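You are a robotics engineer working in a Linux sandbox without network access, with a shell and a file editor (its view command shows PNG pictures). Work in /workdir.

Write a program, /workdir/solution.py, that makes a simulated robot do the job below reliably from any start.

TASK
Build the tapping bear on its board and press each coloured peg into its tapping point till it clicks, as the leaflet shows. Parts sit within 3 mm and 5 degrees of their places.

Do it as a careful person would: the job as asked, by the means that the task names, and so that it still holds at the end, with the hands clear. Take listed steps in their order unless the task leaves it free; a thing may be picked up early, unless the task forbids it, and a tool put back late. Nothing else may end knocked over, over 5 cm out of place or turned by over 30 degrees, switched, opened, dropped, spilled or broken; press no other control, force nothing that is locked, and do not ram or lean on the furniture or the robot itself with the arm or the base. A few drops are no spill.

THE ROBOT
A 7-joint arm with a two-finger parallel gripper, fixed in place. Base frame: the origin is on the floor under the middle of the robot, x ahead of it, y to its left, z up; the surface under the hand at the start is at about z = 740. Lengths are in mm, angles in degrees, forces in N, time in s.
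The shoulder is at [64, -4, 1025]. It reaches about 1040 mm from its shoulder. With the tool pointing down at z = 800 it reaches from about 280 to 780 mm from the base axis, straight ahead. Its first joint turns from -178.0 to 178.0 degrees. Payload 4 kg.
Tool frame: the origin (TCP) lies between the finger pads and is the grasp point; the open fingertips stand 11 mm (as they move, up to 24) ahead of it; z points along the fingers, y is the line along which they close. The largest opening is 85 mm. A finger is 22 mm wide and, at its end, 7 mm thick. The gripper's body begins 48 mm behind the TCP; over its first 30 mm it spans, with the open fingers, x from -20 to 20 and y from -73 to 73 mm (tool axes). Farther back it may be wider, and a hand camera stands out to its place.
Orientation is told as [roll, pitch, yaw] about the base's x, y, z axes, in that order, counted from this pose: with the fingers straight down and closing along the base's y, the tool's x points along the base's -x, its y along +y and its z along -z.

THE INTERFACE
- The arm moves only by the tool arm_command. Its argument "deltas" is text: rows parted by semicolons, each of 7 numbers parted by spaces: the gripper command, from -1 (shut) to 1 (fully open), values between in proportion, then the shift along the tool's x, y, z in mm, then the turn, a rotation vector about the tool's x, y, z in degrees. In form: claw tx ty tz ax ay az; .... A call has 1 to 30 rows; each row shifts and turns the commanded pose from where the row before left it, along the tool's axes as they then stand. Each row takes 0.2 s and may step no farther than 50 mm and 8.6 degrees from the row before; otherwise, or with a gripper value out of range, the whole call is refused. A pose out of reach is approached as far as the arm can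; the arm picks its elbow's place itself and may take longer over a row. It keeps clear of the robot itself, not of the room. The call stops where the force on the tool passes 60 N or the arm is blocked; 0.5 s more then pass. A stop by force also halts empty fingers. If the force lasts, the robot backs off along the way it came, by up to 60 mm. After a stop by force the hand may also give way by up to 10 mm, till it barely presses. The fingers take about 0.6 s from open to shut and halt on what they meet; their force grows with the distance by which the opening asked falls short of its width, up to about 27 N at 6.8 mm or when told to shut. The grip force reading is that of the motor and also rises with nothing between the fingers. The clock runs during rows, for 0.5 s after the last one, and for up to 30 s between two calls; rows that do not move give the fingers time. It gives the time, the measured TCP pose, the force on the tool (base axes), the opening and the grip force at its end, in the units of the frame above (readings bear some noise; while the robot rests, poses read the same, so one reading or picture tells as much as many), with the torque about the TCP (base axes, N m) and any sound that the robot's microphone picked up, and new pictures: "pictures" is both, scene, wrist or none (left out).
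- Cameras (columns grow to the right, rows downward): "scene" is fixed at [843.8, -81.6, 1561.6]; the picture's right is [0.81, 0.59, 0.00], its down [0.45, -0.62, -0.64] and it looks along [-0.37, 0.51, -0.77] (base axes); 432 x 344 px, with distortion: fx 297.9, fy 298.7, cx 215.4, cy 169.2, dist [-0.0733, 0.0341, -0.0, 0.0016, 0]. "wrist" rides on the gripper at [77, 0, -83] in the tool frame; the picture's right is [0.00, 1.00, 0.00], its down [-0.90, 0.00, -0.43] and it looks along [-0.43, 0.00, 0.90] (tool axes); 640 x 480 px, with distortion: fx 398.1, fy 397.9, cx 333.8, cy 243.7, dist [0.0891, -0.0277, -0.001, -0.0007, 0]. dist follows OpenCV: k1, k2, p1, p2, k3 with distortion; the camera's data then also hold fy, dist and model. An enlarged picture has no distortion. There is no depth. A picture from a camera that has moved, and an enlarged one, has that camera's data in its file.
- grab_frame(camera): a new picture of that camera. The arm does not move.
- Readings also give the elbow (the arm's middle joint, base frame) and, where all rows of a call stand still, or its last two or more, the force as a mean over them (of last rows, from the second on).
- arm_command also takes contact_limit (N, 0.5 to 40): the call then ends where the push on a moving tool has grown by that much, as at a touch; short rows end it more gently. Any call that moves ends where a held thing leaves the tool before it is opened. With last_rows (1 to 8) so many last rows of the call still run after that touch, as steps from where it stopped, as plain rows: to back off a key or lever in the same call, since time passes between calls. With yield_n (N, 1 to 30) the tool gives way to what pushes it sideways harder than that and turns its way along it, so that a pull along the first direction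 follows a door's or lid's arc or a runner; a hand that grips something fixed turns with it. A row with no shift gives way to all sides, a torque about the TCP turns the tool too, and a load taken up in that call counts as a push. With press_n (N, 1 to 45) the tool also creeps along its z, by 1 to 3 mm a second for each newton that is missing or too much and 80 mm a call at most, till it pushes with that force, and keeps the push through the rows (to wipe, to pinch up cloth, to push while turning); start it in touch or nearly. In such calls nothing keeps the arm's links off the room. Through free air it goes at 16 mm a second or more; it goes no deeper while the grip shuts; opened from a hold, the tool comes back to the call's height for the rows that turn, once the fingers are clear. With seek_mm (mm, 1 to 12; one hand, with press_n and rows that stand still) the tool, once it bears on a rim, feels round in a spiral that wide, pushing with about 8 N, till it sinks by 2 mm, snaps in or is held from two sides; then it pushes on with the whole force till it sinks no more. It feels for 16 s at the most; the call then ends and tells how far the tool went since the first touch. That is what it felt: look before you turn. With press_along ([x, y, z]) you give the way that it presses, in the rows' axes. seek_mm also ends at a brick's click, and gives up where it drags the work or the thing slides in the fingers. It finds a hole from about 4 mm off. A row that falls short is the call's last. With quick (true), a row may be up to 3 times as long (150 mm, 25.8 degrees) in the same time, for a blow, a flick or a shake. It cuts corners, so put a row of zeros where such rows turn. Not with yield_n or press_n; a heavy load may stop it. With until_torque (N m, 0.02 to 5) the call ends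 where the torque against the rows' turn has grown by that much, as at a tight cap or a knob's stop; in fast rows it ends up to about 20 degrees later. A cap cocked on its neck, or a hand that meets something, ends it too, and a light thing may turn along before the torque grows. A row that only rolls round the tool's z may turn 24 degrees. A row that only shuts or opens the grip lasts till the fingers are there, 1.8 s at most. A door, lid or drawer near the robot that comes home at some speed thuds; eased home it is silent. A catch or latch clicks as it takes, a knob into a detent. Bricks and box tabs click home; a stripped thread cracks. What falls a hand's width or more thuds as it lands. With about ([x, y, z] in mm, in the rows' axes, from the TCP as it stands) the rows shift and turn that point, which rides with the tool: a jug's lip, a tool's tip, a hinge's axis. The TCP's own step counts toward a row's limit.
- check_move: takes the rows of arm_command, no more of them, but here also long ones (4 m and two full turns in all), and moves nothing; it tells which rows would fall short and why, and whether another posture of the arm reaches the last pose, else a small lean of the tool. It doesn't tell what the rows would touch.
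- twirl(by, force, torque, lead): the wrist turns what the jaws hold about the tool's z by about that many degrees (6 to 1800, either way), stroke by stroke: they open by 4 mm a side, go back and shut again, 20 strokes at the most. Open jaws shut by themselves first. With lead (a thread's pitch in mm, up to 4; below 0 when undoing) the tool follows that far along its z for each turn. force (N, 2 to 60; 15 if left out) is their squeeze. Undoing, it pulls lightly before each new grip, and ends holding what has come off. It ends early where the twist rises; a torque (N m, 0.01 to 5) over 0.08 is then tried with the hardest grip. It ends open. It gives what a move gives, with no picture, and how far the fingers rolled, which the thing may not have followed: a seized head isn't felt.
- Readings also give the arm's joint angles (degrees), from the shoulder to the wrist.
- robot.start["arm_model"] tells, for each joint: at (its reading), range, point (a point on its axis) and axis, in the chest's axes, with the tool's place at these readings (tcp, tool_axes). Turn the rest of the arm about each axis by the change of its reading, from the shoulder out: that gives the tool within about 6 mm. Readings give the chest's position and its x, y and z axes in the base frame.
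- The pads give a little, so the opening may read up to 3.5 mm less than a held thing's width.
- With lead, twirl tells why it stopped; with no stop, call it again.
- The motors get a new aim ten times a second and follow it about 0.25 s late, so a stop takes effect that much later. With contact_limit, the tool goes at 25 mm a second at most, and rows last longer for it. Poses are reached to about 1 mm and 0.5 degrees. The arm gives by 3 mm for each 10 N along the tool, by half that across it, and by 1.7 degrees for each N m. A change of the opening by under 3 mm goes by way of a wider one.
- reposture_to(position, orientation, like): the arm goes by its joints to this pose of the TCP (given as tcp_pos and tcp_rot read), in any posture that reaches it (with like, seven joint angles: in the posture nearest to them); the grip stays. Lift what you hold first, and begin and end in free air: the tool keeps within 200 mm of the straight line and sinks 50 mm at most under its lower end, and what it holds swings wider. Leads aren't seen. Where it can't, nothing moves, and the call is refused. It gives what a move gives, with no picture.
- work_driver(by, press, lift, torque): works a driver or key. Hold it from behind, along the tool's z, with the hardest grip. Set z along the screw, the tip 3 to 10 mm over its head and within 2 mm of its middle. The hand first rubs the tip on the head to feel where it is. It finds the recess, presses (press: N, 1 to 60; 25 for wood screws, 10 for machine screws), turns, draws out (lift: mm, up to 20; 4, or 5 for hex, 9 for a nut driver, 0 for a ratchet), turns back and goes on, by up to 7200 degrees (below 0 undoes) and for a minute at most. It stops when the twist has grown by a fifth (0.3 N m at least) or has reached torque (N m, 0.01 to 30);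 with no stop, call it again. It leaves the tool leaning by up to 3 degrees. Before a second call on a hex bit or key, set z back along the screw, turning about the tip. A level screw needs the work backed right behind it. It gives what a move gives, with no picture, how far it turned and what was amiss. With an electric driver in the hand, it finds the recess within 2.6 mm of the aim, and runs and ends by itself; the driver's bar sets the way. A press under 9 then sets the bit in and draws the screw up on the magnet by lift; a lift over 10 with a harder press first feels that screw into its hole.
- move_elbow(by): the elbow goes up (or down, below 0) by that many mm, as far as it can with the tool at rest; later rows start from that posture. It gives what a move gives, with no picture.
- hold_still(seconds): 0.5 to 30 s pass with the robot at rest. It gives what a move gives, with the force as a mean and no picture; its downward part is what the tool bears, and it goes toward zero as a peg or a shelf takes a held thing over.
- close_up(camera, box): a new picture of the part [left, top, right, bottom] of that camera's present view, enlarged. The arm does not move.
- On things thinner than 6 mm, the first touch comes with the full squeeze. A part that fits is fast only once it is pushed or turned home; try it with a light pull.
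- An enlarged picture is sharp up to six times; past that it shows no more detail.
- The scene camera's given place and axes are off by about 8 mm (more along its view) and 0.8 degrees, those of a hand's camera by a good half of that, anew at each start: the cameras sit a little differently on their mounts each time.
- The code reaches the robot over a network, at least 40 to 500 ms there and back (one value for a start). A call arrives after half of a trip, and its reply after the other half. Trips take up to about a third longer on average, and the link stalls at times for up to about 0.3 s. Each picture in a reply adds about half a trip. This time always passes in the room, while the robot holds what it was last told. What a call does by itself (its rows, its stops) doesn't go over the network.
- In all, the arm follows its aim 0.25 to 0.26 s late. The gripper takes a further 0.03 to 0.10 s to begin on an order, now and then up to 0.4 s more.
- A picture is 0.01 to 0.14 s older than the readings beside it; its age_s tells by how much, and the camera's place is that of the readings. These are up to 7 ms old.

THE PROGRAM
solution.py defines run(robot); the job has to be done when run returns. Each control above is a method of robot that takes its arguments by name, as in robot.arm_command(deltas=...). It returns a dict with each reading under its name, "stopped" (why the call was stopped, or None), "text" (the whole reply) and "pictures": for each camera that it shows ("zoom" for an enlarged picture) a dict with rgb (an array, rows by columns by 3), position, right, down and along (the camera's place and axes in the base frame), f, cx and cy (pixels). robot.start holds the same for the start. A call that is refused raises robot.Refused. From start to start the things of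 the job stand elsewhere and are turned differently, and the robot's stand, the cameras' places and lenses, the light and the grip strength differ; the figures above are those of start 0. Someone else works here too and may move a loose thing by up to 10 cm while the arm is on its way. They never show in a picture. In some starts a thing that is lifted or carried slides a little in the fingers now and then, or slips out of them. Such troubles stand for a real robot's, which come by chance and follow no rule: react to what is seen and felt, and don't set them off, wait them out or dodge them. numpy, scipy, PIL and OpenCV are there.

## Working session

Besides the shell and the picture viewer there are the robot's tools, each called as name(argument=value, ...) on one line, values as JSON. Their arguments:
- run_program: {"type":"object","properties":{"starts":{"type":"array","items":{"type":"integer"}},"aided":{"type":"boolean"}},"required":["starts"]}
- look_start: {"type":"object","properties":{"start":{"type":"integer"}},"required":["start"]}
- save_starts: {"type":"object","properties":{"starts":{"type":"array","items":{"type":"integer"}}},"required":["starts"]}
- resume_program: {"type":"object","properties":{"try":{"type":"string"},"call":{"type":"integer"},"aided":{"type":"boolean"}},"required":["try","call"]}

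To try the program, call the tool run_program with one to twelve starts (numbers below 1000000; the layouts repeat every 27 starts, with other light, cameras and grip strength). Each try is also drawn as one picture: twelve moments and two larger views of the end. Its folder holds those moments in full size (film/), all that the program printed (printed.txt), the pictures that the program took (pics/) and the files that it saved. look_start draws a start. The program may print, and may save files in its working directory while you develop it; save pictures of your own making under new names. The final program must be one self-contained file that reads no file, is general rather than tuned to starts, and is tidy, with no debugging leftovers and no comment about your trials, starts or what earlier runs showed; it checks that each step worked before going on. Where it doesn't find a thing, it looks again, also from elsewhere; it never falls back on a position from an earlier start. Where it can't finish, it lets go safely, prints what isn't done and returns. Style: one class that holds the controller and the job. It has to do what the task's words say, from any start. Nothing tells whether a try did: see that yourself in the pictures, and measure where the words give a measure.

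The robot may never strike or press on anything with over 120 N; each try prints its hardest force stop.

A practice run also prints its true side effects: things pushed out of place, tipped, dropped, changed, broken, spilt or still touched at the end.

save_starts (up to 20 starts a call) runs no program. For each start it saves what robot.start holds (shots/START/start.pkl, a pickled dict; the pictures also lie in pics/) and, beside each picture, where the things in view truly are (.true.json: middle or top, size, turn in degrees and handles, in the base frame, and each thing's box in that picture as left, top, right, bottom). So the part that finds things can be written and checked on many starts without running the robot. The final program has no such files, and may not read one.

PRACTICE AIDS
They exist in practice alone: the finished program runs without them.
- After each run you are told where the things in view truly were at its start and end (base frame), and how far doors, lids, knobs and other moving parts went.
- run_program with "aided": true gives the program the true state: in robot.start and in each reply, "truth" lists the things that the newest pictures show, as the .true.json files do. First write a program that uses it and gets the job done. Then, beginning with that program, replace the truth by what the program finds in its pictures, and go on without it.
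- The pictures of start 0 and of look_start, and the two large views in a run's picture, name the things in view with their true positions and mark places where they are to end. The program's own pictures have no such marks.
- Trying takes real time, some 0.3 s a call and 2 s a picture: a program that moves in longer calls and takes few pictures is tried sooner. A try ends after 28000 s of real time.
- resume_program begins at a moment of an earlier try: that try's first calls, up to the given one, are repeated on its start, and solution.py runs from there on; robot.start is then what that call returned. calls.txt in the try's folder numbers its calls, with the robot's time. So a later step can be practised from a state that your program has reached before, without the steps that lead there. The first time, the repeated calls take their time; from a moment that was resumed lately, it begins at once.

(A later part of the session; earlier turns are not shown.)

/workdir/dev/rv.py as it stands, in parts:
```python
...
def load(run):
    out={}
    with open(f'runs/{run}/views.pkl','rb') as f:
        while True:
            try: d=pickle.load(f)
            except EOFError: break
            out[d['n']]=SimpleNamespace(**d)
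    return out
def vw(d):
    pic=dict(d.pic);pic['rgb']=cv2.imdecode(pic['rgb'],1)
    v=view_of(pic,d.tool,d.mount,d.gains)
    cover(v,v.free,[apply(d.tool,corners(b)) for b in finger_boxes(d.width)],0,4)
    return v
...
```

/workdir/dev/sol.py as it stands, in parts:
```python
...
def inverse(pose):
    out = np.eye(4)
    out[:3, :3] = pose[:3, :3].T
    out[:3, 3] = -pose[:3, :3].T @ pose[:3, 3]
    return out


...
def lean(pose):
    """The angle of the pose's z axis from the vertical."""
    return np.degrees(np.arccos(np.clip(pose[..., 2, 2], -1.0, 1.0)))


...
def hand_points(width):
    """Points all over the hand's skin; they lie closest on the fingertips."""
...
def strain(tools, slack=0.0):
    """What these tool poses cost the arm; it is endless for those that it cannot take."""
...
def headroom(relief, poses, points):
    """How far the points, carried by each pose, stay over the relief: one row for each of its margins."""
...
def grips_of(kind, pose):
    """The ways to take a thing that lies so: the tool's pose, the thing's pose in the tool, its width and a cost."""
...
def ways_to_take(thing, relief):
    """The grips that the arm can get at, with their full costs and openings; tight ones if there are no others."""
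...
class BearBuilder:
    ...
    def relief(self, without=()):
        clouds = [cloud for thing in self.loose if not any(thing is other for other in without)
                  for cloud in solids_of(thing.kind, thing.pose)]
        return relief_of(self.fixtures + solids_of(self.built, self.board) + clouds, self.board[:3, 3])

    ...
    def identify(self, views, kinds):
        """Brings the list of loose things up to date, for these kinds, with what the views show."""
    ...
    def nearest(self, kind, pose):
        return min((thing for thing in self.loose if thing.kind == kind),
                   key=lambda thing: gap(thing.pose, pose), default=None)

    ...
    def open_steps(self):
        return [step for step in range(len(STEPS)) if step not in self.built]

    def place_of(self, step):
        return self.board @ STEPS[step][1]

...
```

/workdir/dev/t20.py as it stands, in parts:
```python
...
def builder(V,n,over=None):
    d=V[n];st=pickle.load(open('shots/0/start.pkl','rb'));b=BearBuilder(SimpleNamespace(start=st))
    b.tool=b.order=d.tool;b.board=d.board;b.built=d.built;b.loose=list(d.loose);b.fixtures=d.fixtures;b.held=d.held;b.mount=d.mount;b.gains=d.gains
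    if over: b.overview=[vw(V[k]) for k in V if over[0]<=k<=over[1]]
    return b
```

```bash
cd /workdir && sed -n 331,650p src/e_job.py
```

```text
                self.wary = True

    # ---- planning -----------------------------------------------------------------------------

    def open_steps(self):
        return [step for step in range(len(STEPS)) if step not in self.built]

    def place_of(self, step):
        return self.board @ STEPS[step][1]

    def free_spots(self, thing, relief):
        """Poses in which this thing, or else the held one, could be set down on the table, and what each costs."""
        kind, pose = (thing.kind, thing.pose) if thing else (self.held.kind, self.tool @ self.held.pose)
        gone = self.gone + (solids_of(kind, pose) if thing else [])
        spots = [self.board @ frame(x, y) for x, y in product(range(-360, 421, 30), range(-120, 181, 30))]
        if kind in POINTS:
            outline = np.vstack([oval(0, 0, radius) for radius in (1, 10, 20, 30, 40)])
            rests = [frame(z=PEG_FOOT, yaw=yaw) for yaw in range(0, 360, 15)]
            rests += [frame(z=PEG_RADIUS, yaw=yaw, pitch=90) @ frame(yaw=spin)
                      for yaw, spin in product(range(0, 360, 30), (0, 180))]
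        else:
            outline = np.vstack([cloud[cloud[:, 2] == 0, :2] * share for cloud in model_of(kind).solids
                                 for share in (1, 0.7, 0.4)])
            spots = [spot @ frame(yaw=yaw) for spot in spots for yaw in range(0, 360, 30)]
            rests = [np.eye(4)]
        spots, points = np.array(spots), moved(np.eye(4), outline, 1.0)
        room = headroom(relief, spots, points)
        spots, tight = spots[room[2] > 0], room[3][room[2] > 0] < 0
        costs = (4.0 + 3.0 * tight + 200 * clutter(self.overview, spots, points[::3], gone)
                 + [gap(spot, pose) / 150 + abs(gap(spot, frame(*SHOULDER)) - 560) / 60 for spot in spots])
        order = np.argsort(costs)[:8 if kind in POINTS else 250]
        return (spots[order, None] @ np.array(rests)).reshape(-1, 4, 4), np.repeat(costs[order], len(rests))

    def plan(self, step, thing=None, aside=False):
        """Chooses a grip (unless the thing is held) and a goal: the step's place, or a better start for it."""
        kind, place = STEPS[step][0], self.place_of(step)
        relief, known = self.relief(without=[thing]), {}
        goals = np.array([place @ frame(yaw=yaw) for yaw in range(0, 360, 15 if kind in POINTS else 360)])

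        def tolls(grips, poses):
            keys = [(id(poses), grip is self.held, *np.round(grip.pose[:3].ravel(), 2)) for grip in grips]
            for grip, key in zip(grips, keys):
                if key not in known:
                    tools = poses @ inverse(grip.pose)
                    known[key] = (toll(relief, tools, grip.width + SLACK, grip is self.held)
                                  + np.abs(tools - self.tool)[:, :3, 0].sum(1) / 5)
            return np.array([known[key] for key in keys])

        def prospects(spots, detours):
            """For each spot, what it costs to bring the thing from there to its place, by up to three more grips."""
            later = grips_of(kind, place) + (grips_of(kind, place @ frame(pitch=90)) if kind in POINTS else [])
            putting, holding = tolls(later, spots), tolls(later, goals).min(1, keepdims=True)
            taking = putting + [np.where(np.abs(lean(spots) - grip.lean) < 45, grip.cost, np.inf) for grip in later]
            marks = np.round(spots[:, :3, 2 * (kind in POINTS):].reshape(len(spots), -1), 2)
            alike = np.unique(marks, axis=0, return_inverse=True)[1].ravel()
            for _ in range(3):
                resting = np.full(len(spots), 200.0)
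                np.minimum.at(resting, alike, (taking + holding).min(0))
                holding = np.minimum(holding, (putting + detours + resting[alike]).min(1, keepdims=True))
            return resting[alike]

        grips = ways_to_take(thing, relief) if thing else [self.held]
        if not grips:
            return None
        picks = np.array([[grip.cost] for grip in grips]) * bool(thing)
        costs, poses = picks + tolls(grips, goals) + (np.inf if aside else 0.0), goals
        if costs.min() > 18:
            spots, detours = self.free_spots(thing, relief)
            costs = np.hstack([costs, picks + tolls(grips, spots) + detours + prospects(spots, detours)])
            poses = np.vstack([goals, spots])
        if costs.min() == np.inf:
            return None
        row, column = np.unravel_index(costs.argmin(), costs.shape)
        return SimpleNamespace(grip=grips[row], goal=poses[column], final=column < len(goals), cost=costs.min())

    # ---- handling -----------------------------------------------------------------------------

    def pick(self, thing, grip):
        """Hovers over the thing, makes sure that it is still there, takes it and lifts it."""
        kind = thing.kind
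        self.opening = grip.opening
        self.travel(raised(grip.tool, HOVER), pictures='wrist')
        view = self.view()
        if kind in POINTS:
            self.mark_known(view)
        found = refind(view, thing)
        if found.support < 0.45:
            raise RuntimeError(f'the {kind} is no longer where it was')
        tool = found.pose @ inverse(thing.pose) @ grip.tool
        if self.lower(raised(tool, 8), 4.0) > 3 or self.lower(tool, 4.0) > 2.5:
            raise RuntimeError(f'the fingers met something beside the {kind}')
        pose = inverse(self.tool) @ tool @ grip.pose
        pose[1, 3] = grip.pose[1, 3]
        self.spread(0)
        if abs(self.width - grip.width + 1) > 4:
            self.spread(grip.opening)
            raise RuntimeError(f'the fingers missed the {kind}')
        self.loose = [other for other in self.loose if other is not thing]
        self.gone += solids_of(kind, thing.pose)
        self.held = altered(grip, pose=pose)
        self.move(raised(self.order, 25), stride=12.0, pictures='wrist')
        self.check_hold()

    def draw_out(self, thing):
        """Bears lightly on a thing that cannot be taken as it lies, and draws it away from what hems it in."""
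        way = way_to_draw(thing, self.relief(without=[thing]), heading(self.board[:, 1]))
        if not way:
            raise RuntimeError('there is no way to take it')
        start, end = way
        self.opening = 0.0
        self.travel(raised(start, 20))
        self.lower(raised(start, 5), 3.0)
        self.press(start, 1.0)
        self.send([end @ inverse(start) @ self.order] * 2, stride=2.5, press_n=3.0)
        self.order = self.tool
        self.move(raised(self.order, HOVER), stride=10.0)

    def check_hold(self):
        """Weighs the held thing, measures in the newest picture how it sits in the fingers, and gives that picture."""
        view = self.view()
        self.weight = float(np.clip(self.weight - self.force[2], 0, 3))
        self.held.pose = fit_held(view, self.held.kind, self.held.pose)
        return view

    def forget_hold(self):
        self.loose.append(loose_thing(self.held.kind, self.tool @ self.held.pose))
        self.held, self.weight = None, 0.0

    def release(self, **options):
        self.ease()
        self.forget_hold()
        self.spread(self.width + SLACK - 1)
        self.move(raised(self.order, HOVER), stride=10.0, **options)

    def carry(self, goal, height):
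        """Brings the held thing over a goal; if it has slid on the way, the hand makes up for it."""
        for _ in range(3):
            self.travel(raised(goal, height) @ inverse(self.held.pose), pictures='wrist')
            view = self.check_hold()
            off = step_between(raised(goal, height), self.tool @ self.held.pose)
            if toll(self.relief(), goal[None] @ inverse(self.held.pose), self.held.width + SLACK, True)[0] == np.inf:
                break
            if np.linalg.norm(off[:3]) < 6 and np.linalg.norm(off[3:]) < 4:
                return view
        raise RuntimeError(f'the {self.held.kind} has shifted in the fingers')

    def put_down(self, goal):
        self.carry(goal, 20)
        rest = goal @ inverse(self.held.pose)
        self.lower(raised(rest, 4), 3.0)
        self.press(rest, 1.5)
        self.release()

    def set_aside(self):
        """Sets the held thing down on a free spot: in a pose that it can rest in, or else just as it is held."""
        kind, pose = self.held.kind, self.held.pose
        plan = self.plan(next(step for step in self.open_steps() if STEPS[step][0] == kind), aside=True)
        if plan:
            return self.put_down(plan.goal)
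        spots, costs = self.free_spots(None, self.relief())
        height = TABLE + np.vstack([hand_points(round(self.width)), *solids_of(kind, pose)])[:, 2].max()
        tools = np.array([frame(*spot[:2, 3], height, heading((spot @ inverse(pose))[:, 1]) - 90) @ FINGERS_DOWN
                          for spot in spots])
        tool = tools[(costs + strain(tools)).argmin()]
        self.travel(raised(tool, 30))
        self.lower(raised(tool, -10), 3.0)
        return self.release()

    def aim(self, goal, height):
        """Hovers over the held thing's place; gives the tool pose that seats it, from one picture of both."""
        view = self.past_load(self.carry(goal, height))
        found = self.fit_board([view], self.board, np.array([1.0, 1.0, 0.3, 0, 0, 0.05]))
        place = self.board
        if self.held.kind in POINTS:
            kind = POINTS[self.held.kind][0]
            place = self.board @ dict(PLACES)[kind]
            part = fit([view], kind, place, np.array([1.0, 1.0, 0.3, 0, 0, 0.3]), reaches=(4, 2, 1.5, 1.2))
            found = part if part.share else altered(found, pose=found.pose @ dict(PLACES)[kind])
        self.aimed = (found.support, found.share, (found.pose @ inverse(place) @ goal - goal)[:3, 3])
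        if found.support < 0.4 and found.share > 0:
            self.review()
            raise RuntimeError('its place is not where it was')
        return found.pose @ inverse(place) @ goal @ inverse(self.held.pose)

    def fit_in(self, goal, depth, push):
        """Lets the held thing down into its place; where it stays on a rim, it is lifted and aimed anew."""
        for offset in (0.0, 0.0, 2.2, -2.2):
            seat = self.aim(goal, depth + 17)
            seat = frame(*offset * unit(np.cross(seat[:3, 1], [0, 0, 1]))) @ seat
            self.lower(raised(seat, depth + 2), 4.0)
            if push(seat):
                return
            self.ease()
            self.rise(depth + 5, 6.0)
        self.set_aside()
        self.review()
        raise RuntimeError('it does not go into its place')

    def mount_part(self, step, goal):
        """Lowers the held part on to its dowels, and sees that it lies flat in its place."""
        self.fit_in(goal, KNOB_TOP - BOARD_TOP, lambda seat: self.press(seat, 3.0) < 2 or self.press(seat, 9.0) < 3)
        self.release(pictures='wrist')
        if not self.in_place(step, [self.view()]):
            self.review()
            raise RuntimeError('it does not lie in its place')
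        self.finish(step)

    def insert_peg(self, step, goal):
        """Sets the held peg in its tapping point and presses till it clicks."""
        clicks = self.clicks
        self.fit_in(goal, PEG_FOOT - CAP_HALF, lambda seat: self.press(seat, 20.0) < 2 or self.clicks > clicks)
        self.release()
        if self.clicks == clicks and not self.press_home(step):
            raise RuntimeError('it did not click')
        self.finish(step)

    def press_home(self, step):
        """Presses with the shut fingertips on a peg that stands in its tapping point; tells whether it is home."""
        clicks, top = self.clicks, raised(self.place_of(step), CAP_HALF)
        tools = np.array([grip_at(top @ frame(yaw=yaw), pitch, 11 * np.sin(np.radians(pitch)), 0.0, 0.15 * pitch)
                          for yaw, pitch in product(range(0, 360, 15), (0, 8, 16, 24))])
        others = self.relief(without=[thing for thing in self.loose if thing.kind == STEPS[step][0]])
        tool = tools[(toll(others, tools, 0.0) + 30 * (1 + tools[:, 2, 2])).argmin()]
        self.opening = 0.0
        self.travel(raised(tool, 25))
        self.lower(raised(tool, 12), 4.0)
        left = self.press(tool, 2.0)
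        if left < 7.5:
            left = self.press(tool, 20.0)
        self.ease()
        self.move(raised(self.order, HOVER))
        return self.clicks > clicks or abs(left) < 2

    def finish(self, step):
        place = self.place_of(step)
        self.loose = [thing for thing in self.loose if thing.kind != STEPS[step][0] or gap(thing.pose, place) > 50]
        self.built += (step,)
        self.wary = False

    # ---- the job ------------------------------------------------------------------------------

    def advance(self, step):
        """One attempt at a step: its thing is fetched, and goes to its place or to a better start."""
        kind, place = STEPS[step][0], self.place_of(step)
        if self.held and self.held.kind != kind:
            self.set_aside()
        if not self.held:
            if (any(thing.kind == kind and gap(thing.pose, place) < 30 for thing in self.loose)
                    and self.in_place(step, self.look_round(place[:3, 3], 250, 120))
                    and (kind not in POINTS or self.press_home(step))):
                return self.finish(step)
            thing = self.locate(step)
            plan = self.misses < 3 and self.plan(step, thing)
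            if not plan:
                self.misses = 0
                return self.draw_out(thing)
            self.misses += 1
            self.pick(thing, plan.grip)
            self.misses = 0
        plan = self.plan(step)
        if not plan:
            return self.set_aside()
        if not plan.final:
            return self.put_down(plan.goal)
        return self.insert_peg(step, plan.goal) if kind in POINTS else self.mount_part(step, plan.goal)

    def back_off(self):
        """Lifts the hand clear after trouble; if the arm itself was hindered, it is brought into its posture."""
        self.wary = True
        with suppress(RuntimeError):
            self.ease()
            self.rise(min(TABLE + 110 - self.tool[2, 3], HOVER))
            if self.hindered:
                self.unwind()

    def persist(self, name, action, done):
        """Repeats an action till it is done, and tells whether it was."""
        for _ in range(ATTEMPTS):
            if done():
                break
            try:
                action()
            except (RuntimeError, self.robot.Refused) as trouble:
                print(f'{name}: {trouble}')
                self.back_off()
        return done()

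    def prepare(self):
        self.unwind()
        self.find_board()
        self.calibrate()
        self.survey()

    def build(self):
        if self.persist('first look', self.prepare, lambda: bool(self.overview)):
            for _ in range(3):
                while self.open_steps():
                    step = self.open_steps()[0]
                    if not self.persist(STEPS[step][0], lambda: self.advance(step), lambda: self.open_steps()[:1] != [step]):
                        return
                self.review()
                if not self.open_steps():
                    return

    def leave(self):
        """Lets go safely, takes the hand away and says how the job stands."""
        self.persist('letting go', self.set_aside, lambda: not self.held)
        with suppress(RuntimeError, self.robot.Refused):
            self.rise(TABLE + 250 - self.tool[2, 3], 25.0)
        undone = [STEPS[step][0] + ' peg' * (step >= len(PLACES)) for step in self.open_steps()]
        print('Not done: ' + ', '.join(undone) if undone else 'The bear is built and all its pegs are home.')


def run(robot):
    builder = BearBuilder(robot)
    try:
        builder.build()
    finally:
        builder.leave()
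```

```bash
cd /workdir && ls runs | tail -8 && cat dev/crop.py dev/lg.py dev/hook.py dev/camp.py && python dev/lg.py 024_start148 "draw_out" 2 8 2>/dev/null | head -60
```

```text
023_start140
023_start142
023_start145
023_start146
024_start148
024_start150
024_start151
024_start152
from rv import *
# crop.py RUN x y z halfmm n1 n2 ... : enlarged crops round a world point (or 'held')
V=load(sys.argv[1]);ims=[]
held=sys.argv[2]=='held'
a=sys.argv[3:] if held else sys.argv[5:]
half=float(a[0]);ns=[int(x) for x in a[1:] if x!='dots']
for n in ns:
    d=V[n];v=vw(d);p=(d.tool@d.held.pose)[:3,3] if held else np.array([float(x) for x in sys.argv[2:5]])
    u=project(v,p);h=half*zoom(v,p);S=160/h
    im=canvas(v,S)
    if 'dots' in a:
        if d.held: dots(im,v,d.held.kind,d.tool@d.held.pose,S,good=(255,255,0))
        for t in d.loose: dots(im,v,t.kind,t.pose,S)
    ims.append(cv2.getRectSubPix(im,(320,320),tuple((u*S).tolist())))
mont(ims,min(len(ims),4),'dev/m1.png',ns)
import re,sys
run,pat=sys.argv[1],sys.argv[2];before=int(sys.argv[3]);after=int(sys.argv[4]);nth=int(sys.argv[5]) if len(sys.argv)>5 else 0
L=open(f'runs/{run}/log.txt').read().split('\n')
def short(l):
    l=l.strip()
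    l=re.sub(r" q \[[^\]]*\]","",l) if 'Q' not in sys.argv else l
    l=re.sub(r" t=\S+","",l);l=l.replace("{'contact_limit': ","{c").replace(', ',' ').replace('kind=','').replace('pose=','').replace(' yaw ',' y').replace(' lean ',' l');l=re.sub(r' cpu \S+','',l)
    l=re.sub(r"the force on the tool changed.*","TOUCH",l)
    return l[:int(sys.argv[6]) if len(sys.argv)>6 and sys.argv[6].isdigit() else 190]
L=[l for l in L if not re.match(r'\s*> (check_hold|plan|carry|in_place|release|finish)',l)]
i=[k for k,l in enumerate(L) if re.search(pat,l)][nth]
for l in L[max(i-before,0):i+after+1]: print(short(l))


# ======================= development hook (not part of the final program) =======================
import time as _time, traceback as _tb, pickle as _pickle
np.set_printoptions(precision=2, suppress=True, linewidth=200)
_LOG = open('log.txt', 'w', buffering=1)
_S = SimpleNamespace(calls=0, depth=0, views=[], pics=0)
def _log(*a): print('  ' * _S.depth + ' '.join(str(x) for x in a), file=_LOG)
def _p(pose): return f'[{pose[0,3]:.1f} {pose[1,3]:.1f} {pose[2,3]:.1f} yaw {heading(pose[:,0]):.1f} lean {lean(pose):.1f}]'
def _fmt(x):
    if isinstance(x, np.ndarray) and x.shape == (4, 4): return _p(x)
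    if isinstance(x, np.ndarray): return str(x) if x.size < 8 else f'array{x.shape}'
    if isinstance(x, SimpleNamespace):
        if hasattr(x, 'tones'): return f'view{getattr(x, "n", "")}'
        return '{' + ' '.join(f'{k}={_fmt(v)}' for k, v in vars(x).items() if k not in ('heights',)) + '}'
    if isinstance(x, (list, tuple)): return '(' + ', '.join(_fmt(v) for v in x) + ')'
    if isinstance(x, (float, np.floating)): return f'{x:.2f}'
    return 'fn' if callable(x) else str(x)
class _Robot:
    def __init__(s, r): s.r = r; s.start = r.start; s.Refused = r.Refused
    def __getattr__(s, name):
        def call(**k):
            _S.calls += 1
            try: r = getattr(s.r, name)(**k)
            except Exception as e:
                _log('#', _S.calls, name, 'REFUSED', e); raise
            o = {a: (round(b, 1) if isinstance(b, float) else b) for a, b in k.items() if a not in ('deltas', 'pictures')}
            known = ('time', 'tcp_', 'force', 'torque', 'grip_', 'joint', 'elbow', 'chest', 'mean force', 'picture', 'wrist', 'scene', 'truth')
            extra = [l[:300] for l in r['text'].split('\n') if l.strip() and not l.startswith(known) and 'changed by as much' not in l]
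            if 'tcp_pos' in r:
                _log('#', _S.calls, name[:3], k.get('deltas', '').count(';') + 1, o or '', f"t={r['time']}", r['tcp_pos'], r['tcp_rot'], 'F', r.get('mean force', r['force']), 'w', r['grip_width'], 'q', np.round(r['joint angles']).astype(int).tolist(), extra or '', r.get('heard') or '', r['stopped'] or '')
            return r
        return call
def _wrap(name):
    f = getattr(BearBuilder, name)
    def g(self, *a, **k):
        _log('>', name, *[_fmt(x) for x in a]); _S.depth += 1; t = _time.process_time()
        try: r = f(self, *a, **k)
        except BaseException as e:
            _S.depth -= 1; _log('!', name, repr(e)); raise
        _S.depth -= 1
        if r is not None and name != 'check_hold': _log('<', name, _fmt(r), f'cpu {_time.process_time() - t:.1f}')
        if name in ('survey',):
            for th in self.loose: _log('   ', _fmt(th))
        if name == 'calibrate': _log('mount', self.mount[:3, 3], _p(self.board), self.gains)
        if name == 'check_hold': _log('held', self.held and self.held.pose[:3, 3], self.held and Rotation.from_matrix(self.held.pose[:3, :3] @ FINGERS_DOWN[:3, :3]).as_euler('zyx', degrees=True))
        if name == 'aim': _log('aimed', _fmt(self.aimed))
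        return r
    setattr(BearBuilder, name, g)
for _n in [n for n, f in vars(BearBuilder).items() if callable(f) and n not in ('__init__', 'note', 'send', 'move', 'travel', 'spread', 'relief', 'view', 'mark_known', 'look_from', 'look_round', 'free_spots', 'identify', 'build', 'open_steps', 'place_of', 'past_load', 'persist', 'ease', 'lower', 'forget_hold', 'spot_board', 'rise', 'fit_board', 'nearest')]: _wrap(_n)
def _wrapf(name):
    f = globals()[name]
    def g(*a, **k):
        r = f(*a, **k); _log('=', name, _fmt(r)); return r
    globals()[name] = g
for _n in ('refind', 'stands_at'): _wrapf(_n)
_view = BearBuilder.view
def _v(self):
    v = _view(self); v.n = _S.calls
    pic = dict(self.reply['pictures']['wrist']); pic['rgb'] = cv2.imencode('.jpg', pic['rgb'], [1, 97, cv2.IMWRITE_JPEG_SAMPLING_FACTOR, cv2.IMWRITE_JPEG_SAMPLING_FACTOR_444])[1]
    with open('views.pkl', 'ab') as f:
        _pickle.dump(dict(n=v.n, pic=pic, tool=self.tool, width=self.width, mount=self.mount, gains=self.gains, board=self.board, built=self.built, loose=self.loose, held=self.held, fixtures=self.fixtures, truth=self.reply.get('truth')), f)
    return v
BearBuilder.view = _v
def run(robot):
    b = BearBuilder(_Robot(robot))
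    try: b.build()
    except BaseException:
        _log(_tb.format_exc()); print(_tb.format_exc()[-600:])
    b.leave()
    _log('END', b.built, 'cpu', _time.process_time())

_aim = BearBuilder.aim
def _drop(self, goal, height):
    if not hasattr(_S, 'rng'): _S.rng = np.random.default_rng(int(abs(self.mount[:3, 3] @ [1e5, 1e3, 1e4])) + _P[2]); _S.did = []
    step = self.open_steps()[0]
    if _S.did.count(step) < _P[step >= 6] and step not in _S.done:
        _S.did.append(step)
        tool = raised(goal, height) @ inverse(self.held.pose)
        rel = self.relief()
        for _ in range(150):
            spot = apply(self.board, [_S.rng.uniform(-115, 115), _S.rng.uniform(-110, 110), 0])
            pose = frame(*(spot - goal[:3, 3])[:2]) @ tool
            if len(_P) > 3 and step < 6:
                a = _S.rng.uniform(0, 6.28); pose = frame(*_S.rng.uniform(10, 28) * np.array([np.cos(a), np.sin(a)])) @ tool
            elif len(_P) > 3 and (np.ptp(height_at(rel, spot + corners(((-4, 4), (-4, 4), (0,))))) < 10 or apply(inverse(self.board), spot)[1] < -90): continue
            if np.isfinite(strain(raised(pose, 20))): break
        points = np.vstack([hand_points(round(self.width)), *solids_of(self.held.kind, self.held.pose)])
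        lift = max(12 - headroom(self.relief(), pose[None], points)[-1][0], TABLE + CRUISE - apply(pose, points)[:, 2].min(), 0)
        self.travel(raised(pose, lift))
        _log('DROP', self.held.kind, apply(inverse(self.board), (self.tool @ self.held.pose)[:3, 3]))
        self.forget_hold(); self.spread(self.width + 8); self.send([self.order] * 4); self.opening = 0.0
        _S.tries = 0
        raise RuntimeError('DROPPED')
    return _aim(self, goal, height)
BearBuilder.aim = _drop
_S.done = set()
def run(robot):
    b = BearBuilder(_Robot(robot))
    try:
        b.persist('first look', b.prepare, lambda: bool(b.overview))
        for step in range(14):
            _S.tries = _S.unseen = 0
            while b.open_steps() and b.open_steps()[0] <= step and _S.tries < 16 and _S.unseen < 2:
                _S.tries += 1
                try: b.advance(b.open_steps()[0])
                except (RuntimeError, b.robot.Refused) as e:
                    if 'DROPPED' not in str(e): _log('TROUBLE', STEPS[step][0], e)
                    _S.unseen += 'not to be seen' in str(e)
                    b.back_off()
            if step not in b.built:
                print('GAVE UP', STEPS[step][0]); _log('GAVEUP', STEPS[step][0])
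                if step < 6: break
                b.persist('letting go', b.set_aside, lambda: not b.held)
                b.built += (step,)
    except BaseException:
        _log(_tb.format_exc()); print(_tb.format_exc()[-600:])
    b.leave()
    _log('END', b.built, 'cpu', _time.process_time())
< inspect {green [417.7 460.9 761.4 y99.3 l90.0] share=1.00 support=0.88 merit=0.76}
< locate {green [417.7 460.9 761.4 y99.3 l90.0] share=1.00 support=0.88 merit=0.76}
> draw_out {green [417.7 460.9 761.4 y99.3 l90.0] share=1.00 support=0.88 merit=0.76}
# 405 arm 14  [413.9 466.0 812.9] [0.2 18.0 -177.8] F [0.26 -0.11 -0.28] w 0.0
# 406 arm 5 {c3.0} [413.7 466.1 798.3] [0.1 18.0 -177.8] F [0.16 0.11 0.01] w 0.0
> press [414.4 465.6 793.5 y2.1 l162.0] 1.00
# 407 arm 3  [413.7 466.0 795.3] [0.1 18.0 -177.8] F [-0.23 -0.14 0.22] w 0.0
# 408 arm 3  [413.7 466.3 793.0] [0.0 18.1 -177.8] F [-0.21 0.68 1.58] w 0.0
< press -0.46
# 409 arm 15 {'press_n': 3.0} [380.9 464.1 788.8] [0.2 18.1 -177.8] F [0.0 -0.7 2.8] w 0.0
# 410 arm 7  [381.0 464.3 833.2] [0.1 18.0 -177.8] F [0.19 0.14 0.1] w 0.0
```

```bash
cd /workdir && grep -n "draw_out {kind=blue\|press_n" runs/024_start148/log.txt | sed -e 's/ q \[[^]]*\]//' | cut -c1-170 | sed -n 1,60p; python - <<'P'
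import sys; sys.path.insert(0,'dev')
from rv import *
V=load('024_start148'); print([n for n in V if 465<n<560])
P
```

```text
1030:    # 409 arm 15 {'press_n': 3.0} t=1116.0 [380.9, 464.1, 788.8] [0.2, 18.1, -177.8] F [0.0, -0.7, 2.8] w 0.0   
1192:  > draw_out {kind=blue pose=[349.7 400.9 761.4 yaw -15.4 lean 90.0] share=1.00 support=0.90 merit=0.80}
1199:    # 479 arm 15 {'press_n': 3.0} t=1308.5 [317.2, 390.7, 787.9] [8.8, 17.9, -162.9] F [-0.6, 0.8, 2.4] w 0.1   
1209:  > draw_out {kind=blue pose=[351.0 399.1 761.4 yaw -30.5 lean 90.0] share=1.00 support=0.87 merit=0.80}
1216:    # 487 arm 15 {'press_n': 3.0} t=1333.4 [322.0, 385.2, 790.0] [0.1, 9.0, -162.9] F [-0.6, 0.0, -1.0] w 0.0   
1226:  > draw_out {kind=blue pose=[345.1 390.8 761.4 yaw -37.1 lean 90.0] share=1.00 support=0.99 merit=0.82}
1233:    # 495 arm 15 {'press_n': 3.0} t=1359.3 [315.2, 397.3, 787.4] [0.2, 9.0, 167.4] F [-0.3, -0.1, -0.3] w 0.0   
1243:  > draw_out {kind=blue pose=[346.8 389.1 761.4 yaw -37.4 lean 90.0] share=1.00 support=0.95 merit=0.81}
1250:    # 503 arm 15 {'press_n': 3.0} t=1387.7 [316.7, 396.1, 787.8] [0.0, 9.1, 167.0] F [-0.4, 0.2, -1.0] w 0.0   
1260:  > draw_out {kind=blue pose=[349.8 389.5 761.4 yaw -33.4 lean 90.0] share=1.00 support=0.98 merit=0.83}
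1267:    # 511 arm 15 {'press_n': 3.0} t=1416.6 [321.0, 393.9, 781.3] [9.1, 9.1, 166.9] F [0.4, 0.0, 0.5] w 0.0   
1277:  > draw_out {kind=blue pose=[355.6 396.9 761.4 yaw -36.9 lean 90.0] share=1.00 support=0.88 merit=0.79}
1285:    # 520 arm 5 {'press_n': 3.0} t=1443.5 [350.6, 382.6, 792.3] [0.0, 0.1, -132.8] F [1.4, -0.4, 3.2] w 0.0   
1295:  > draw_out {kind=blue pose=[352.8 393.0 761.4 yaw -35.9 lean 90.0] share=1.00 support=0.98 merit=0.83}
1302:    # 528 arm 15 {'press_n': 3.0} t=1468.0 [321.9, 387.9, 792.0] [0.1, 9.0, -178.0] F [0.3, 0.1, 2.8] w 0.0   
1312:  > draw_out {kind=blue pose=[345.1 381.8 761.4 yaw -46.5 lean 90.0] share=1.00 support=0.93 merit=0.82}
1319:    # 536 arm 15 {'press_n': 3.0} t=1494.8 [319.1, 399.1, 787.8] [-0.1, -8.8, -27.8] F [-1.2, -0.4, -0.6] w 0.0   
1329:  > draw_out {kind=blue pose=[343.1 379.2 761.4 yaw -50.9 lean 90.0] share=1.00 support=0.97 merit=0.83}
1336:    # 544 arm 15 {'press_n': 3.0} t=1525.1 [323.5, 402.7, 787.5] [0.2, -9.2, -43.1] F [-0.9, 0.1, 0.3] w 0.0   
1346:  > draw_out {kind=blue pose=[343.9 378.3 761.4 yaw -52.0 lean 90.0] share=1.00 support=0.97 merit=0.82}
1353:    # 552 arm 15 {'press_n': 3.0} t=1560.9 [325.0, 401.2, 787.5] [-0.2, -9.0, -42.8] F [0.0, 0.2, 0.8] w 0.0   
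1363:  > draw_out {kind=blue pose=[344.7 377.8 761.4 yaw -51.0 lean 90.0] share=1.00 support=0.98 merit=0.83}
1370:    # 560 arm 15 {'press_n': 3.0} t=1589.0 [325.0, 401.8, 787.5] [0.1, -9.0, -42.9] F [0.3, 0.5, 0.1] w 0.0   
1380:  > draw_out {kind=blue pose=[346.6 376.1 761.4 yaw -49.0 lean 90.0] share=1.00 support=0.95 merit=0.83}
1387:    # 568 arm 15 {'press_n': 3.0} t=1618.5 [325.6, 399.4, 788.1] [0.0, -8.9, -43.0] F [-0.1, 0.1, 0.7] w 0.0   
1397:  > draw_out {kind=blue pose=[346.5 375.6 761.4 yaw -50.3 lean 90.0] share=1.00 support=0.94 merit=0.82}
1404:    # 576 arm 15 {'press_n': 3.0} t=1645.6 [327.1, 398.8, 787.2] [0.1, -9.0, -43.0] F [-0.2, 0.6, -0.2] w 0.1   
1414:  > draw_out {kind=blue pose=[347.5 374.2 761.4 yaw -50.5 lean 90.0] share=1.00 support=0.94 merit=0.82}
1421:    # 584 arm 15 {'press_n': 3.0} t=1672.4 [325.0, 400.2, 784.3] [-0.1, -18.2, -42.7] F [-0.4, 1.1, 1.0] w 0.3   
1431:  > draw_out {kind=blue pose=[348.6 373.0 761.4 yaw -49.6 lean 90.0] share=1.00 support=0.90 merit=0.81}
1438:    # 592 arm 15 {'press_n': 3.0} t=1700.2 [326.7, 399.5, 784.7] [-0.1, -18.1, -43.0] F [-0.2, 0.6, 0.0] w 0.0   
1448:  > draw_out {kind=blue pose=[349.3 371.3 761.4 yaw -51.2 lean 90.0] share=1.00 support=0.90 merit=0.80}
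1455:    # 600 arm 15 {'press_n': 3.0} t=1726.9 [326.3, 396.5, 785.6] [0.1, -18.1, -42.8] F [0.1, 0.6, 0.8] w 0.2   
[466, 471, 472, 473, 474, 481, 482, 489, 490, 497, 498, 505, 506, 513, 514, 522, 523, 530, 531, 538, 539, 546, 547, 554, 555]
```

```bash
cd /workdir && python dev/crop.py 024_start148 348 385 761 55 473 481 489 497 513 530 546 555 && python dev/lg.py 024_start148 "draw_out .kind=blue" 0 12 7
```

```text
> draw_out {blue [345.1 381.8 761.4 y-46.5 l90.0] share=1.00 support=0.93 merit=0.82}
# 532 arm 18  [348.7 383.7 813.0] [-0.1 -8.8 -27.8] F [0.07 -0.01 -0.17] w 0.0
# 533 arm 5 {c3.0} [348.7 384.1 798.0] [-0.1 -8.8 -27.8] F [0.07 0.37 -0.22] w 0.0
> press [349.3 383.8 793.5 y152.1 l171.0] 1.00
# 534 arm 3  [348.6 383.6 794.7] [-0.1 -8.8 -27.8] F [0.12 -0.26 0.22] w 0.0
# 535 arm 3  [348.8 384.0 793.6] [0.0 -8.8 -27.8] F [-0.12 -0.34 3.75] w 0.0
< press 0.06
# 536 arm 15 {'press_n': 3.0} [319.1 399.1 787.8] [-0.1 -8.8 -27.8] F [-1.2 -0.4 -0.6] w 0.0
# 537 arm 7  [319.0 399.7 832.4] [-0.1 -8.8 -27.8] F [0.08 -0.21 0.48] w 0.0
> advance 10
> locate 10
> inspect {blue [345.1 381.8 761.4 y-46.5 l90.0] share=1.00 support=0.93 merit=0.82}
# 538 arm 16  [260.2 369.1 851.0] [0.1 5.2 -118.5] F [0.18 -0.05 -0.13] w 85.2
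```

View /workdir/dev/m1.png

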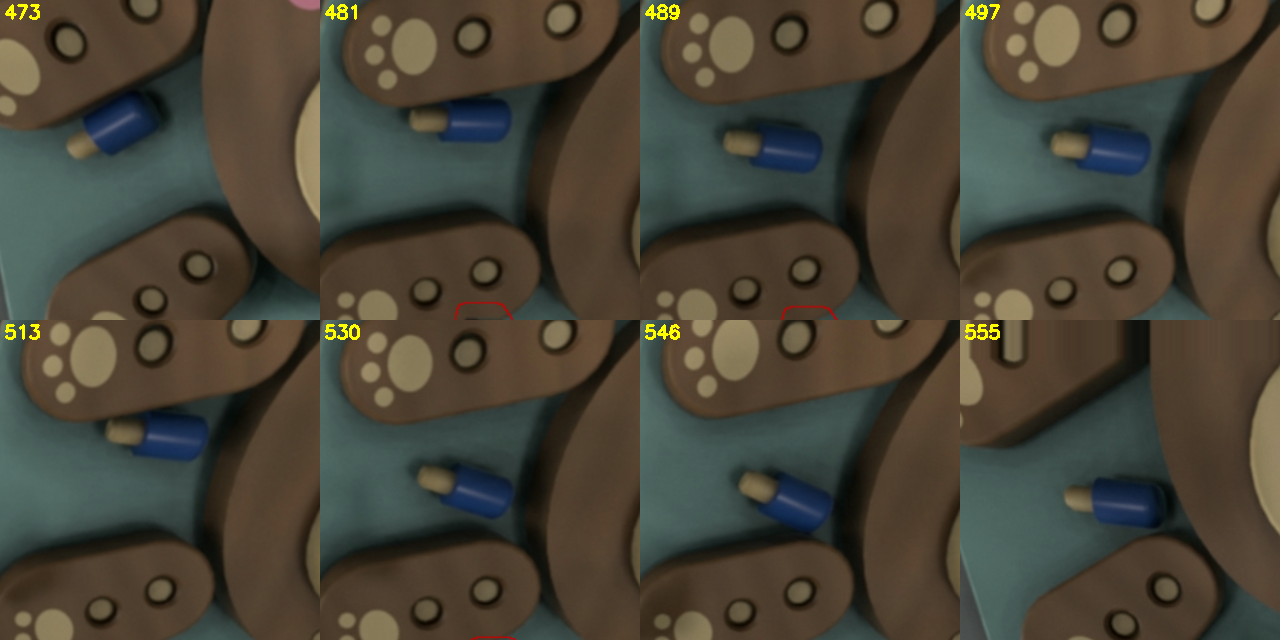

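```bash
cd /workdir && sed -n 1218,1245p runs/024_start148/log.txt | sed -e 's/ q \[[^]]*\]//' | cut -c1-220; cat dev/t20.py dev/t34.py
```

```text
> advance 10
  > locate 10
    > inspect {kind=blue pose=[351.0 399.1 761.4 yaw -30.5 lean 90.0] share=1.00 support=0.87 merit=0.80}
      # 489 arm 9  t=1338.0 [271.6, 392.0, 845.9] [0.1, 10.1, -118.4] F [-0.08, 0.23, 0.1] w 84.9   
      # 490 arm 6  t=1340.0 [360.1, 308.5, 844.0] [-0.1, 9.9, -134.2] F [0.39, 0.12, -0.2] w 84.9   
    < inspect {kind=blue pose=[345.1 390.8 761.4 yaw -37.1 lean 90.0] share=1.00 support=0.99 merit=0.82} cpu 8.0
  < locate {kind=blue pose=[345.1 390.8 761.4 yaw -37.1 lean 90.0] share=1.00 support=0.99 merit=0.82} cpu 8.0
  > plan 10 {kind=blue pose=[345.1 390.8 761.4 yaw -37.1 lean 90.0] share=1.00 support=0.99 merit=0.82}
  > draw_out {kind=blue pose=[345.1 390.8 761.4 yaw -37.1 lean 90.0] share=1.00 support=0.99 merit=0.82}
    # 491 arm 11  t=1351.2 [347.1, 390.0, 814.4] [0.1, 9.0, 167.4] F [0.39, 0.19, -0.03] w 0.0   
    # 492 arm 6 {'contact_limit': 3.0} t=1353.0 [347.1, 389.3, 798.1] [0.1, 9.0, 167.4] F [-0.13, -0.37, -0.03] w 0.0   
    > press [347.7 389.9 793.5 yaw -12.9 lean 171.0] 1.00
      # 493 arm 3  t=1354.2 [348.2, 389.9, 795.2] [0.1, 9.0, 167.4] F [0.03, -0.2, -0.01] w 0.0   
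      # 494 arm 3  t=1355.5 [348.1, 390.4, 793.7] [0.0, 9.0, 167.4] F [-0.15, 0.25, 2.94] w 0.0   
    < press 0.16 cpu 0.0
    # 495 arm 15 {'press_n': 3.0} t=1359.3 [315.2, 397.3, 787.4] [0.2, 9.0, 167.4] F [-0.3, -0.1, -0.3] w 0.0   
    # 496 arm 7  t=1361.3 [315.2, 397.7, 832.0] [0.1, 9.0, 167.4] F [0.24, 0.08, 0.17] w 0.0   
> advance 10
  > locate 10
    > inspect {kind=blue pose=[345.1 390.8 761.4 yaw -37.1 lean 90.0] share=1.00 support=0.99 merit=0.82}
      # 497 arm 13  t=1364.6 [261.0, 377.4, 850.9] [0.1, 5.3, -118.3] F [-0.15, 0.15, -0.25] w 85.0   
      # 498 arm 6  t=1366.6 [352.6, 298.7, 845.6] [-0.2, 10.0, -134.5] F [0.26, -0.07, -0.07] w 85.0   
    < inspect {kind=blue pose=[346.8 389.1 761.4 yaw -37.4 lean 90.0] share=1.00 support=0.95 merit=0.81} cpu 9.6
  < locate {kind=blue pose=[346.8 389.1 761.4 yaw -37.4 lean 90.0] share=1.00 support=0.95 merit=0.81} cpu 9.6
  > plan 10 {kind=blue pose=[346.8 389.1 761.4 yaw -37.4 lean 90.0] share=1.00 support=0.95 merit=0.81}
  > draw_out {kind=blue pose=[346.8 389.1 761.4 yaw -37.4 lean 90.0] share=1.00 support=0.95 merit=0.81}
    # 499 arm 11  t=1379.6 [349.9, 388.9, 814.2] [0.0, 9.1, 167.0] F [0.04, 0.14, 0.11] w 0.0   
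    # 500 arm 6 {'contact_limit': 3.0} t=1381.4 [349.0, 388.2, 798.1] [0.0, 9.1, 167.0] F [0.01, -0.15, -0.12] w 0.0   
from rv import *
def builder(V,n,over=None):
    d=V[n];st=pickle.load(open('shots/0/start.pkl','rb'));b=BearBuilder(SimpleNamespace(start=st))
    b.tool=b.order=d.tool;b.board=d.board;b.built=d.built;b.loose=list(d.loose);b.fixtures=d.fixtures;b.held=d.held;b.mount=d.mount;b.gains=d.gains
    if over: b.overview=[vw(V[k]) for k in V if over[0]<=k<=over[1]]
    return b
from t20 import *
for run,ns,kind in (('023_start142',(396,397),'blue'),('023_start142',(404,405),'blue'),('023_start145',(298,299,300,301),'yellow'),('023_start146',(117,118,119,120),'arm'),('022_start134',(303,304),'leg')):
    V=load(run);b=builder(V,ns[-1],(10,20));b.wary=True;step=b.open_steps()[0];p=b.nearest(kind,b.place_of(step)).pose
    b.loose=[t for t in b.loose if t is not b.nearest(kind,p)];b.identify([vw(V[n]) for n in ns],[kind]);th=b.nearest(kind,p)
    I=inverse(b.board);print(run,kind,(I@th.pose)[:3,3],(I@th.pose)[:3,2],round(th.merit,2))
    t=time.time();pl=b.plan(step,th)
    if pl: print('  plan',round(pl.cost,1),'tool lean',round(lean(pl.grip.tool)),'held',pl.grip.pose[:3,3],pl.grip.pose[:3,2],'open',pl.grip.opening,'goal lean',round(lean(pl.goal)),pl.final,round(time.time()-t,1))
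    w=way_to_draw(th,b.relief(without=[th]),heading(b.board[:,1]))
    print('  draw',w and [apply(I@p,[0,0,fingertip(0)]) for p in w],w and round(lean(w[0])))
```

```bash
cd /workdir && cat > dev/t35.py <<'P'
from t20 import *
V=load('024_start148')
for ns in ((489,490),(497,498),(530,531),(546,547)):
    b=builder(V,ns[-1],(10,20));b.wary=True;kind='blue';step=b.open_steps()[0];p=b.nearest(kind,b.place_of(step)).pose
    b.loose=[t for t in b.loose if t is not b.nearest(kind,p)];b.identify([vw(V[n]) for n in ns],[kind]);th=b.nearest(kind,p)
    I=inverse(b.board);print(ns,(I@th.pose)[:3,3],(I@th.pose)[:3,2],round(th.merit,2))
    rel=b.relief(without=[th])
    g=ways_to_take(th,rel);print(len(g))
    rows=[]
    for grip in grips_of(kind,th.pose):
        w=grip.width+4.5
        room=headroom(rel,grip.tool[None],hand_points(round(w)))[:,0]
        rows.append((room[0],float(strain(grip.tool,4)),round(lean(grip.tool)),grip.width,grip.cost,grip.pose[:3,3].round(1)))
    for r in sorted(rows,key=lambda r:-r[0])[:6]: print('   ',r)
P
python dev/t35.py
```

```text
(489, 490) [-79.38 -64.64  21.4 ] [1.  0.1 0. ] 0.82
0
    (np.float64(-6.957555770874023), inf, 164, 30.0, 16.3, array([-3.6, -5. , 21.5]))
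    (np.float64(-6.957555770874023), inf, 164, 30.0, 16.0, array([ 3.6,  5. , 21.5]))
    (np.float64(-7.765949249267578), inf, 148, 30.0, 10.0, array([-4.8, -5. , 20.3]))
    (np.float64(-7.765949249267578), inf, 148, 30.0, 16.0, array([-7. , -5. , 18.9]))
    (np.float64(-7.765949249267578), inf, 148, 30.0, 10.0, array([-4.8,  5. , 20.3]))
    (np.float64(-7.765949249267578), inf, 148, 30.0, 16.0, array([ 1.2,  5. , 24.1]))
(497, 498) [-76.99 -64.68  21.4 ] [1.  0.1 0. ] 0.81
0
    (np.float64(-7.765949249267578), inf, 148, 30.0, 10.0, array([-4.8, -5. , 20.3]))
    (np.float64(-7.765949249267578), inf, 148, 30.0, 16.0, array([-7. , -5. , 18.9]))
    (np.float64(-7.765949249267578), inf, 148, 30.0, 10.0, array([-4.8,  5. , 20.3]))
    (np.float64(-7.765949249267578), inf, 148, 30.0, 16.0, array([ 1.2,  5. , 24.1]))
    (np.float64(-7.765949249267578), inf, 148, 30.0, 16.0, array([-7. ,  5. , 18.9]))
    (np.float64(-7.839765548706055), inf, 148, 30.0, 16.0, array([ 1.2, -5. , 24.1]))
(530, 531) [-73.26 -71.21  21.4 ] [ 1.   -0.06  0.  ] 0.82
0
    (np.float64(-7.765949249267578), inf, 148, 30.0, 16.0, array([-7. , -5. , 18.9]))
    (np.float64(-7.765949249267578), inf, 148, 30.0, 10.0, array([-4.8,  5. , 20.3]))
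    (np.float64(-7.839765548706055), inf, 148, 30.0, 10.0, array([-4.8, -5. , 20.3]))
    (np.float64(-7.839765548706055), inf, 148, 30.0, 16.0, array([ 1.2,  5. , 24.1]))
    (np.float64(-8.133228302001953), 1.4683670002778926, 160, 14.8, 2.0, array([-8.6,  0. , 18.7]))
    (np.float64(-8.133228302001953), 0.4122197283744771, 160, 14.8, np.float64(2.3), array([ 8.6,  0. , 18.7]))
(546, 547) [-71.75 -74.55  21.4 ] [ 0.99 -0.16  0.  ] 0.83
0
    (np.float64(-7.765949249267578), inf, 148, 30.0, 10.0, array([-4.8,  5. , 20.3]))
    (np.float64(-7.839765548706055), inf, 148, 30.0, 10.0, array([-4.8, -5. , 20.3]))
    (np.float64(-7.839765548706055), inf, 148, 30.0, 16.0, array([-7. , -5. , 18.9]))
    (np.float64(-8.133228302001953), 1.1952112337861558, 160, 14.8, 4.0, array([-14.3,   0. ,  16.7]))
    (np.float64(-8.133228302001953), 0.43245348885534657, 160, 14.8, np.float64(4.3), array([14.3,  0. , 16.7]))
    (np.float64(-8.479053497314453), 0.3112356709643651, 160, 14.8, 4.3, array([-8.3,  0. , 24.9]))
```

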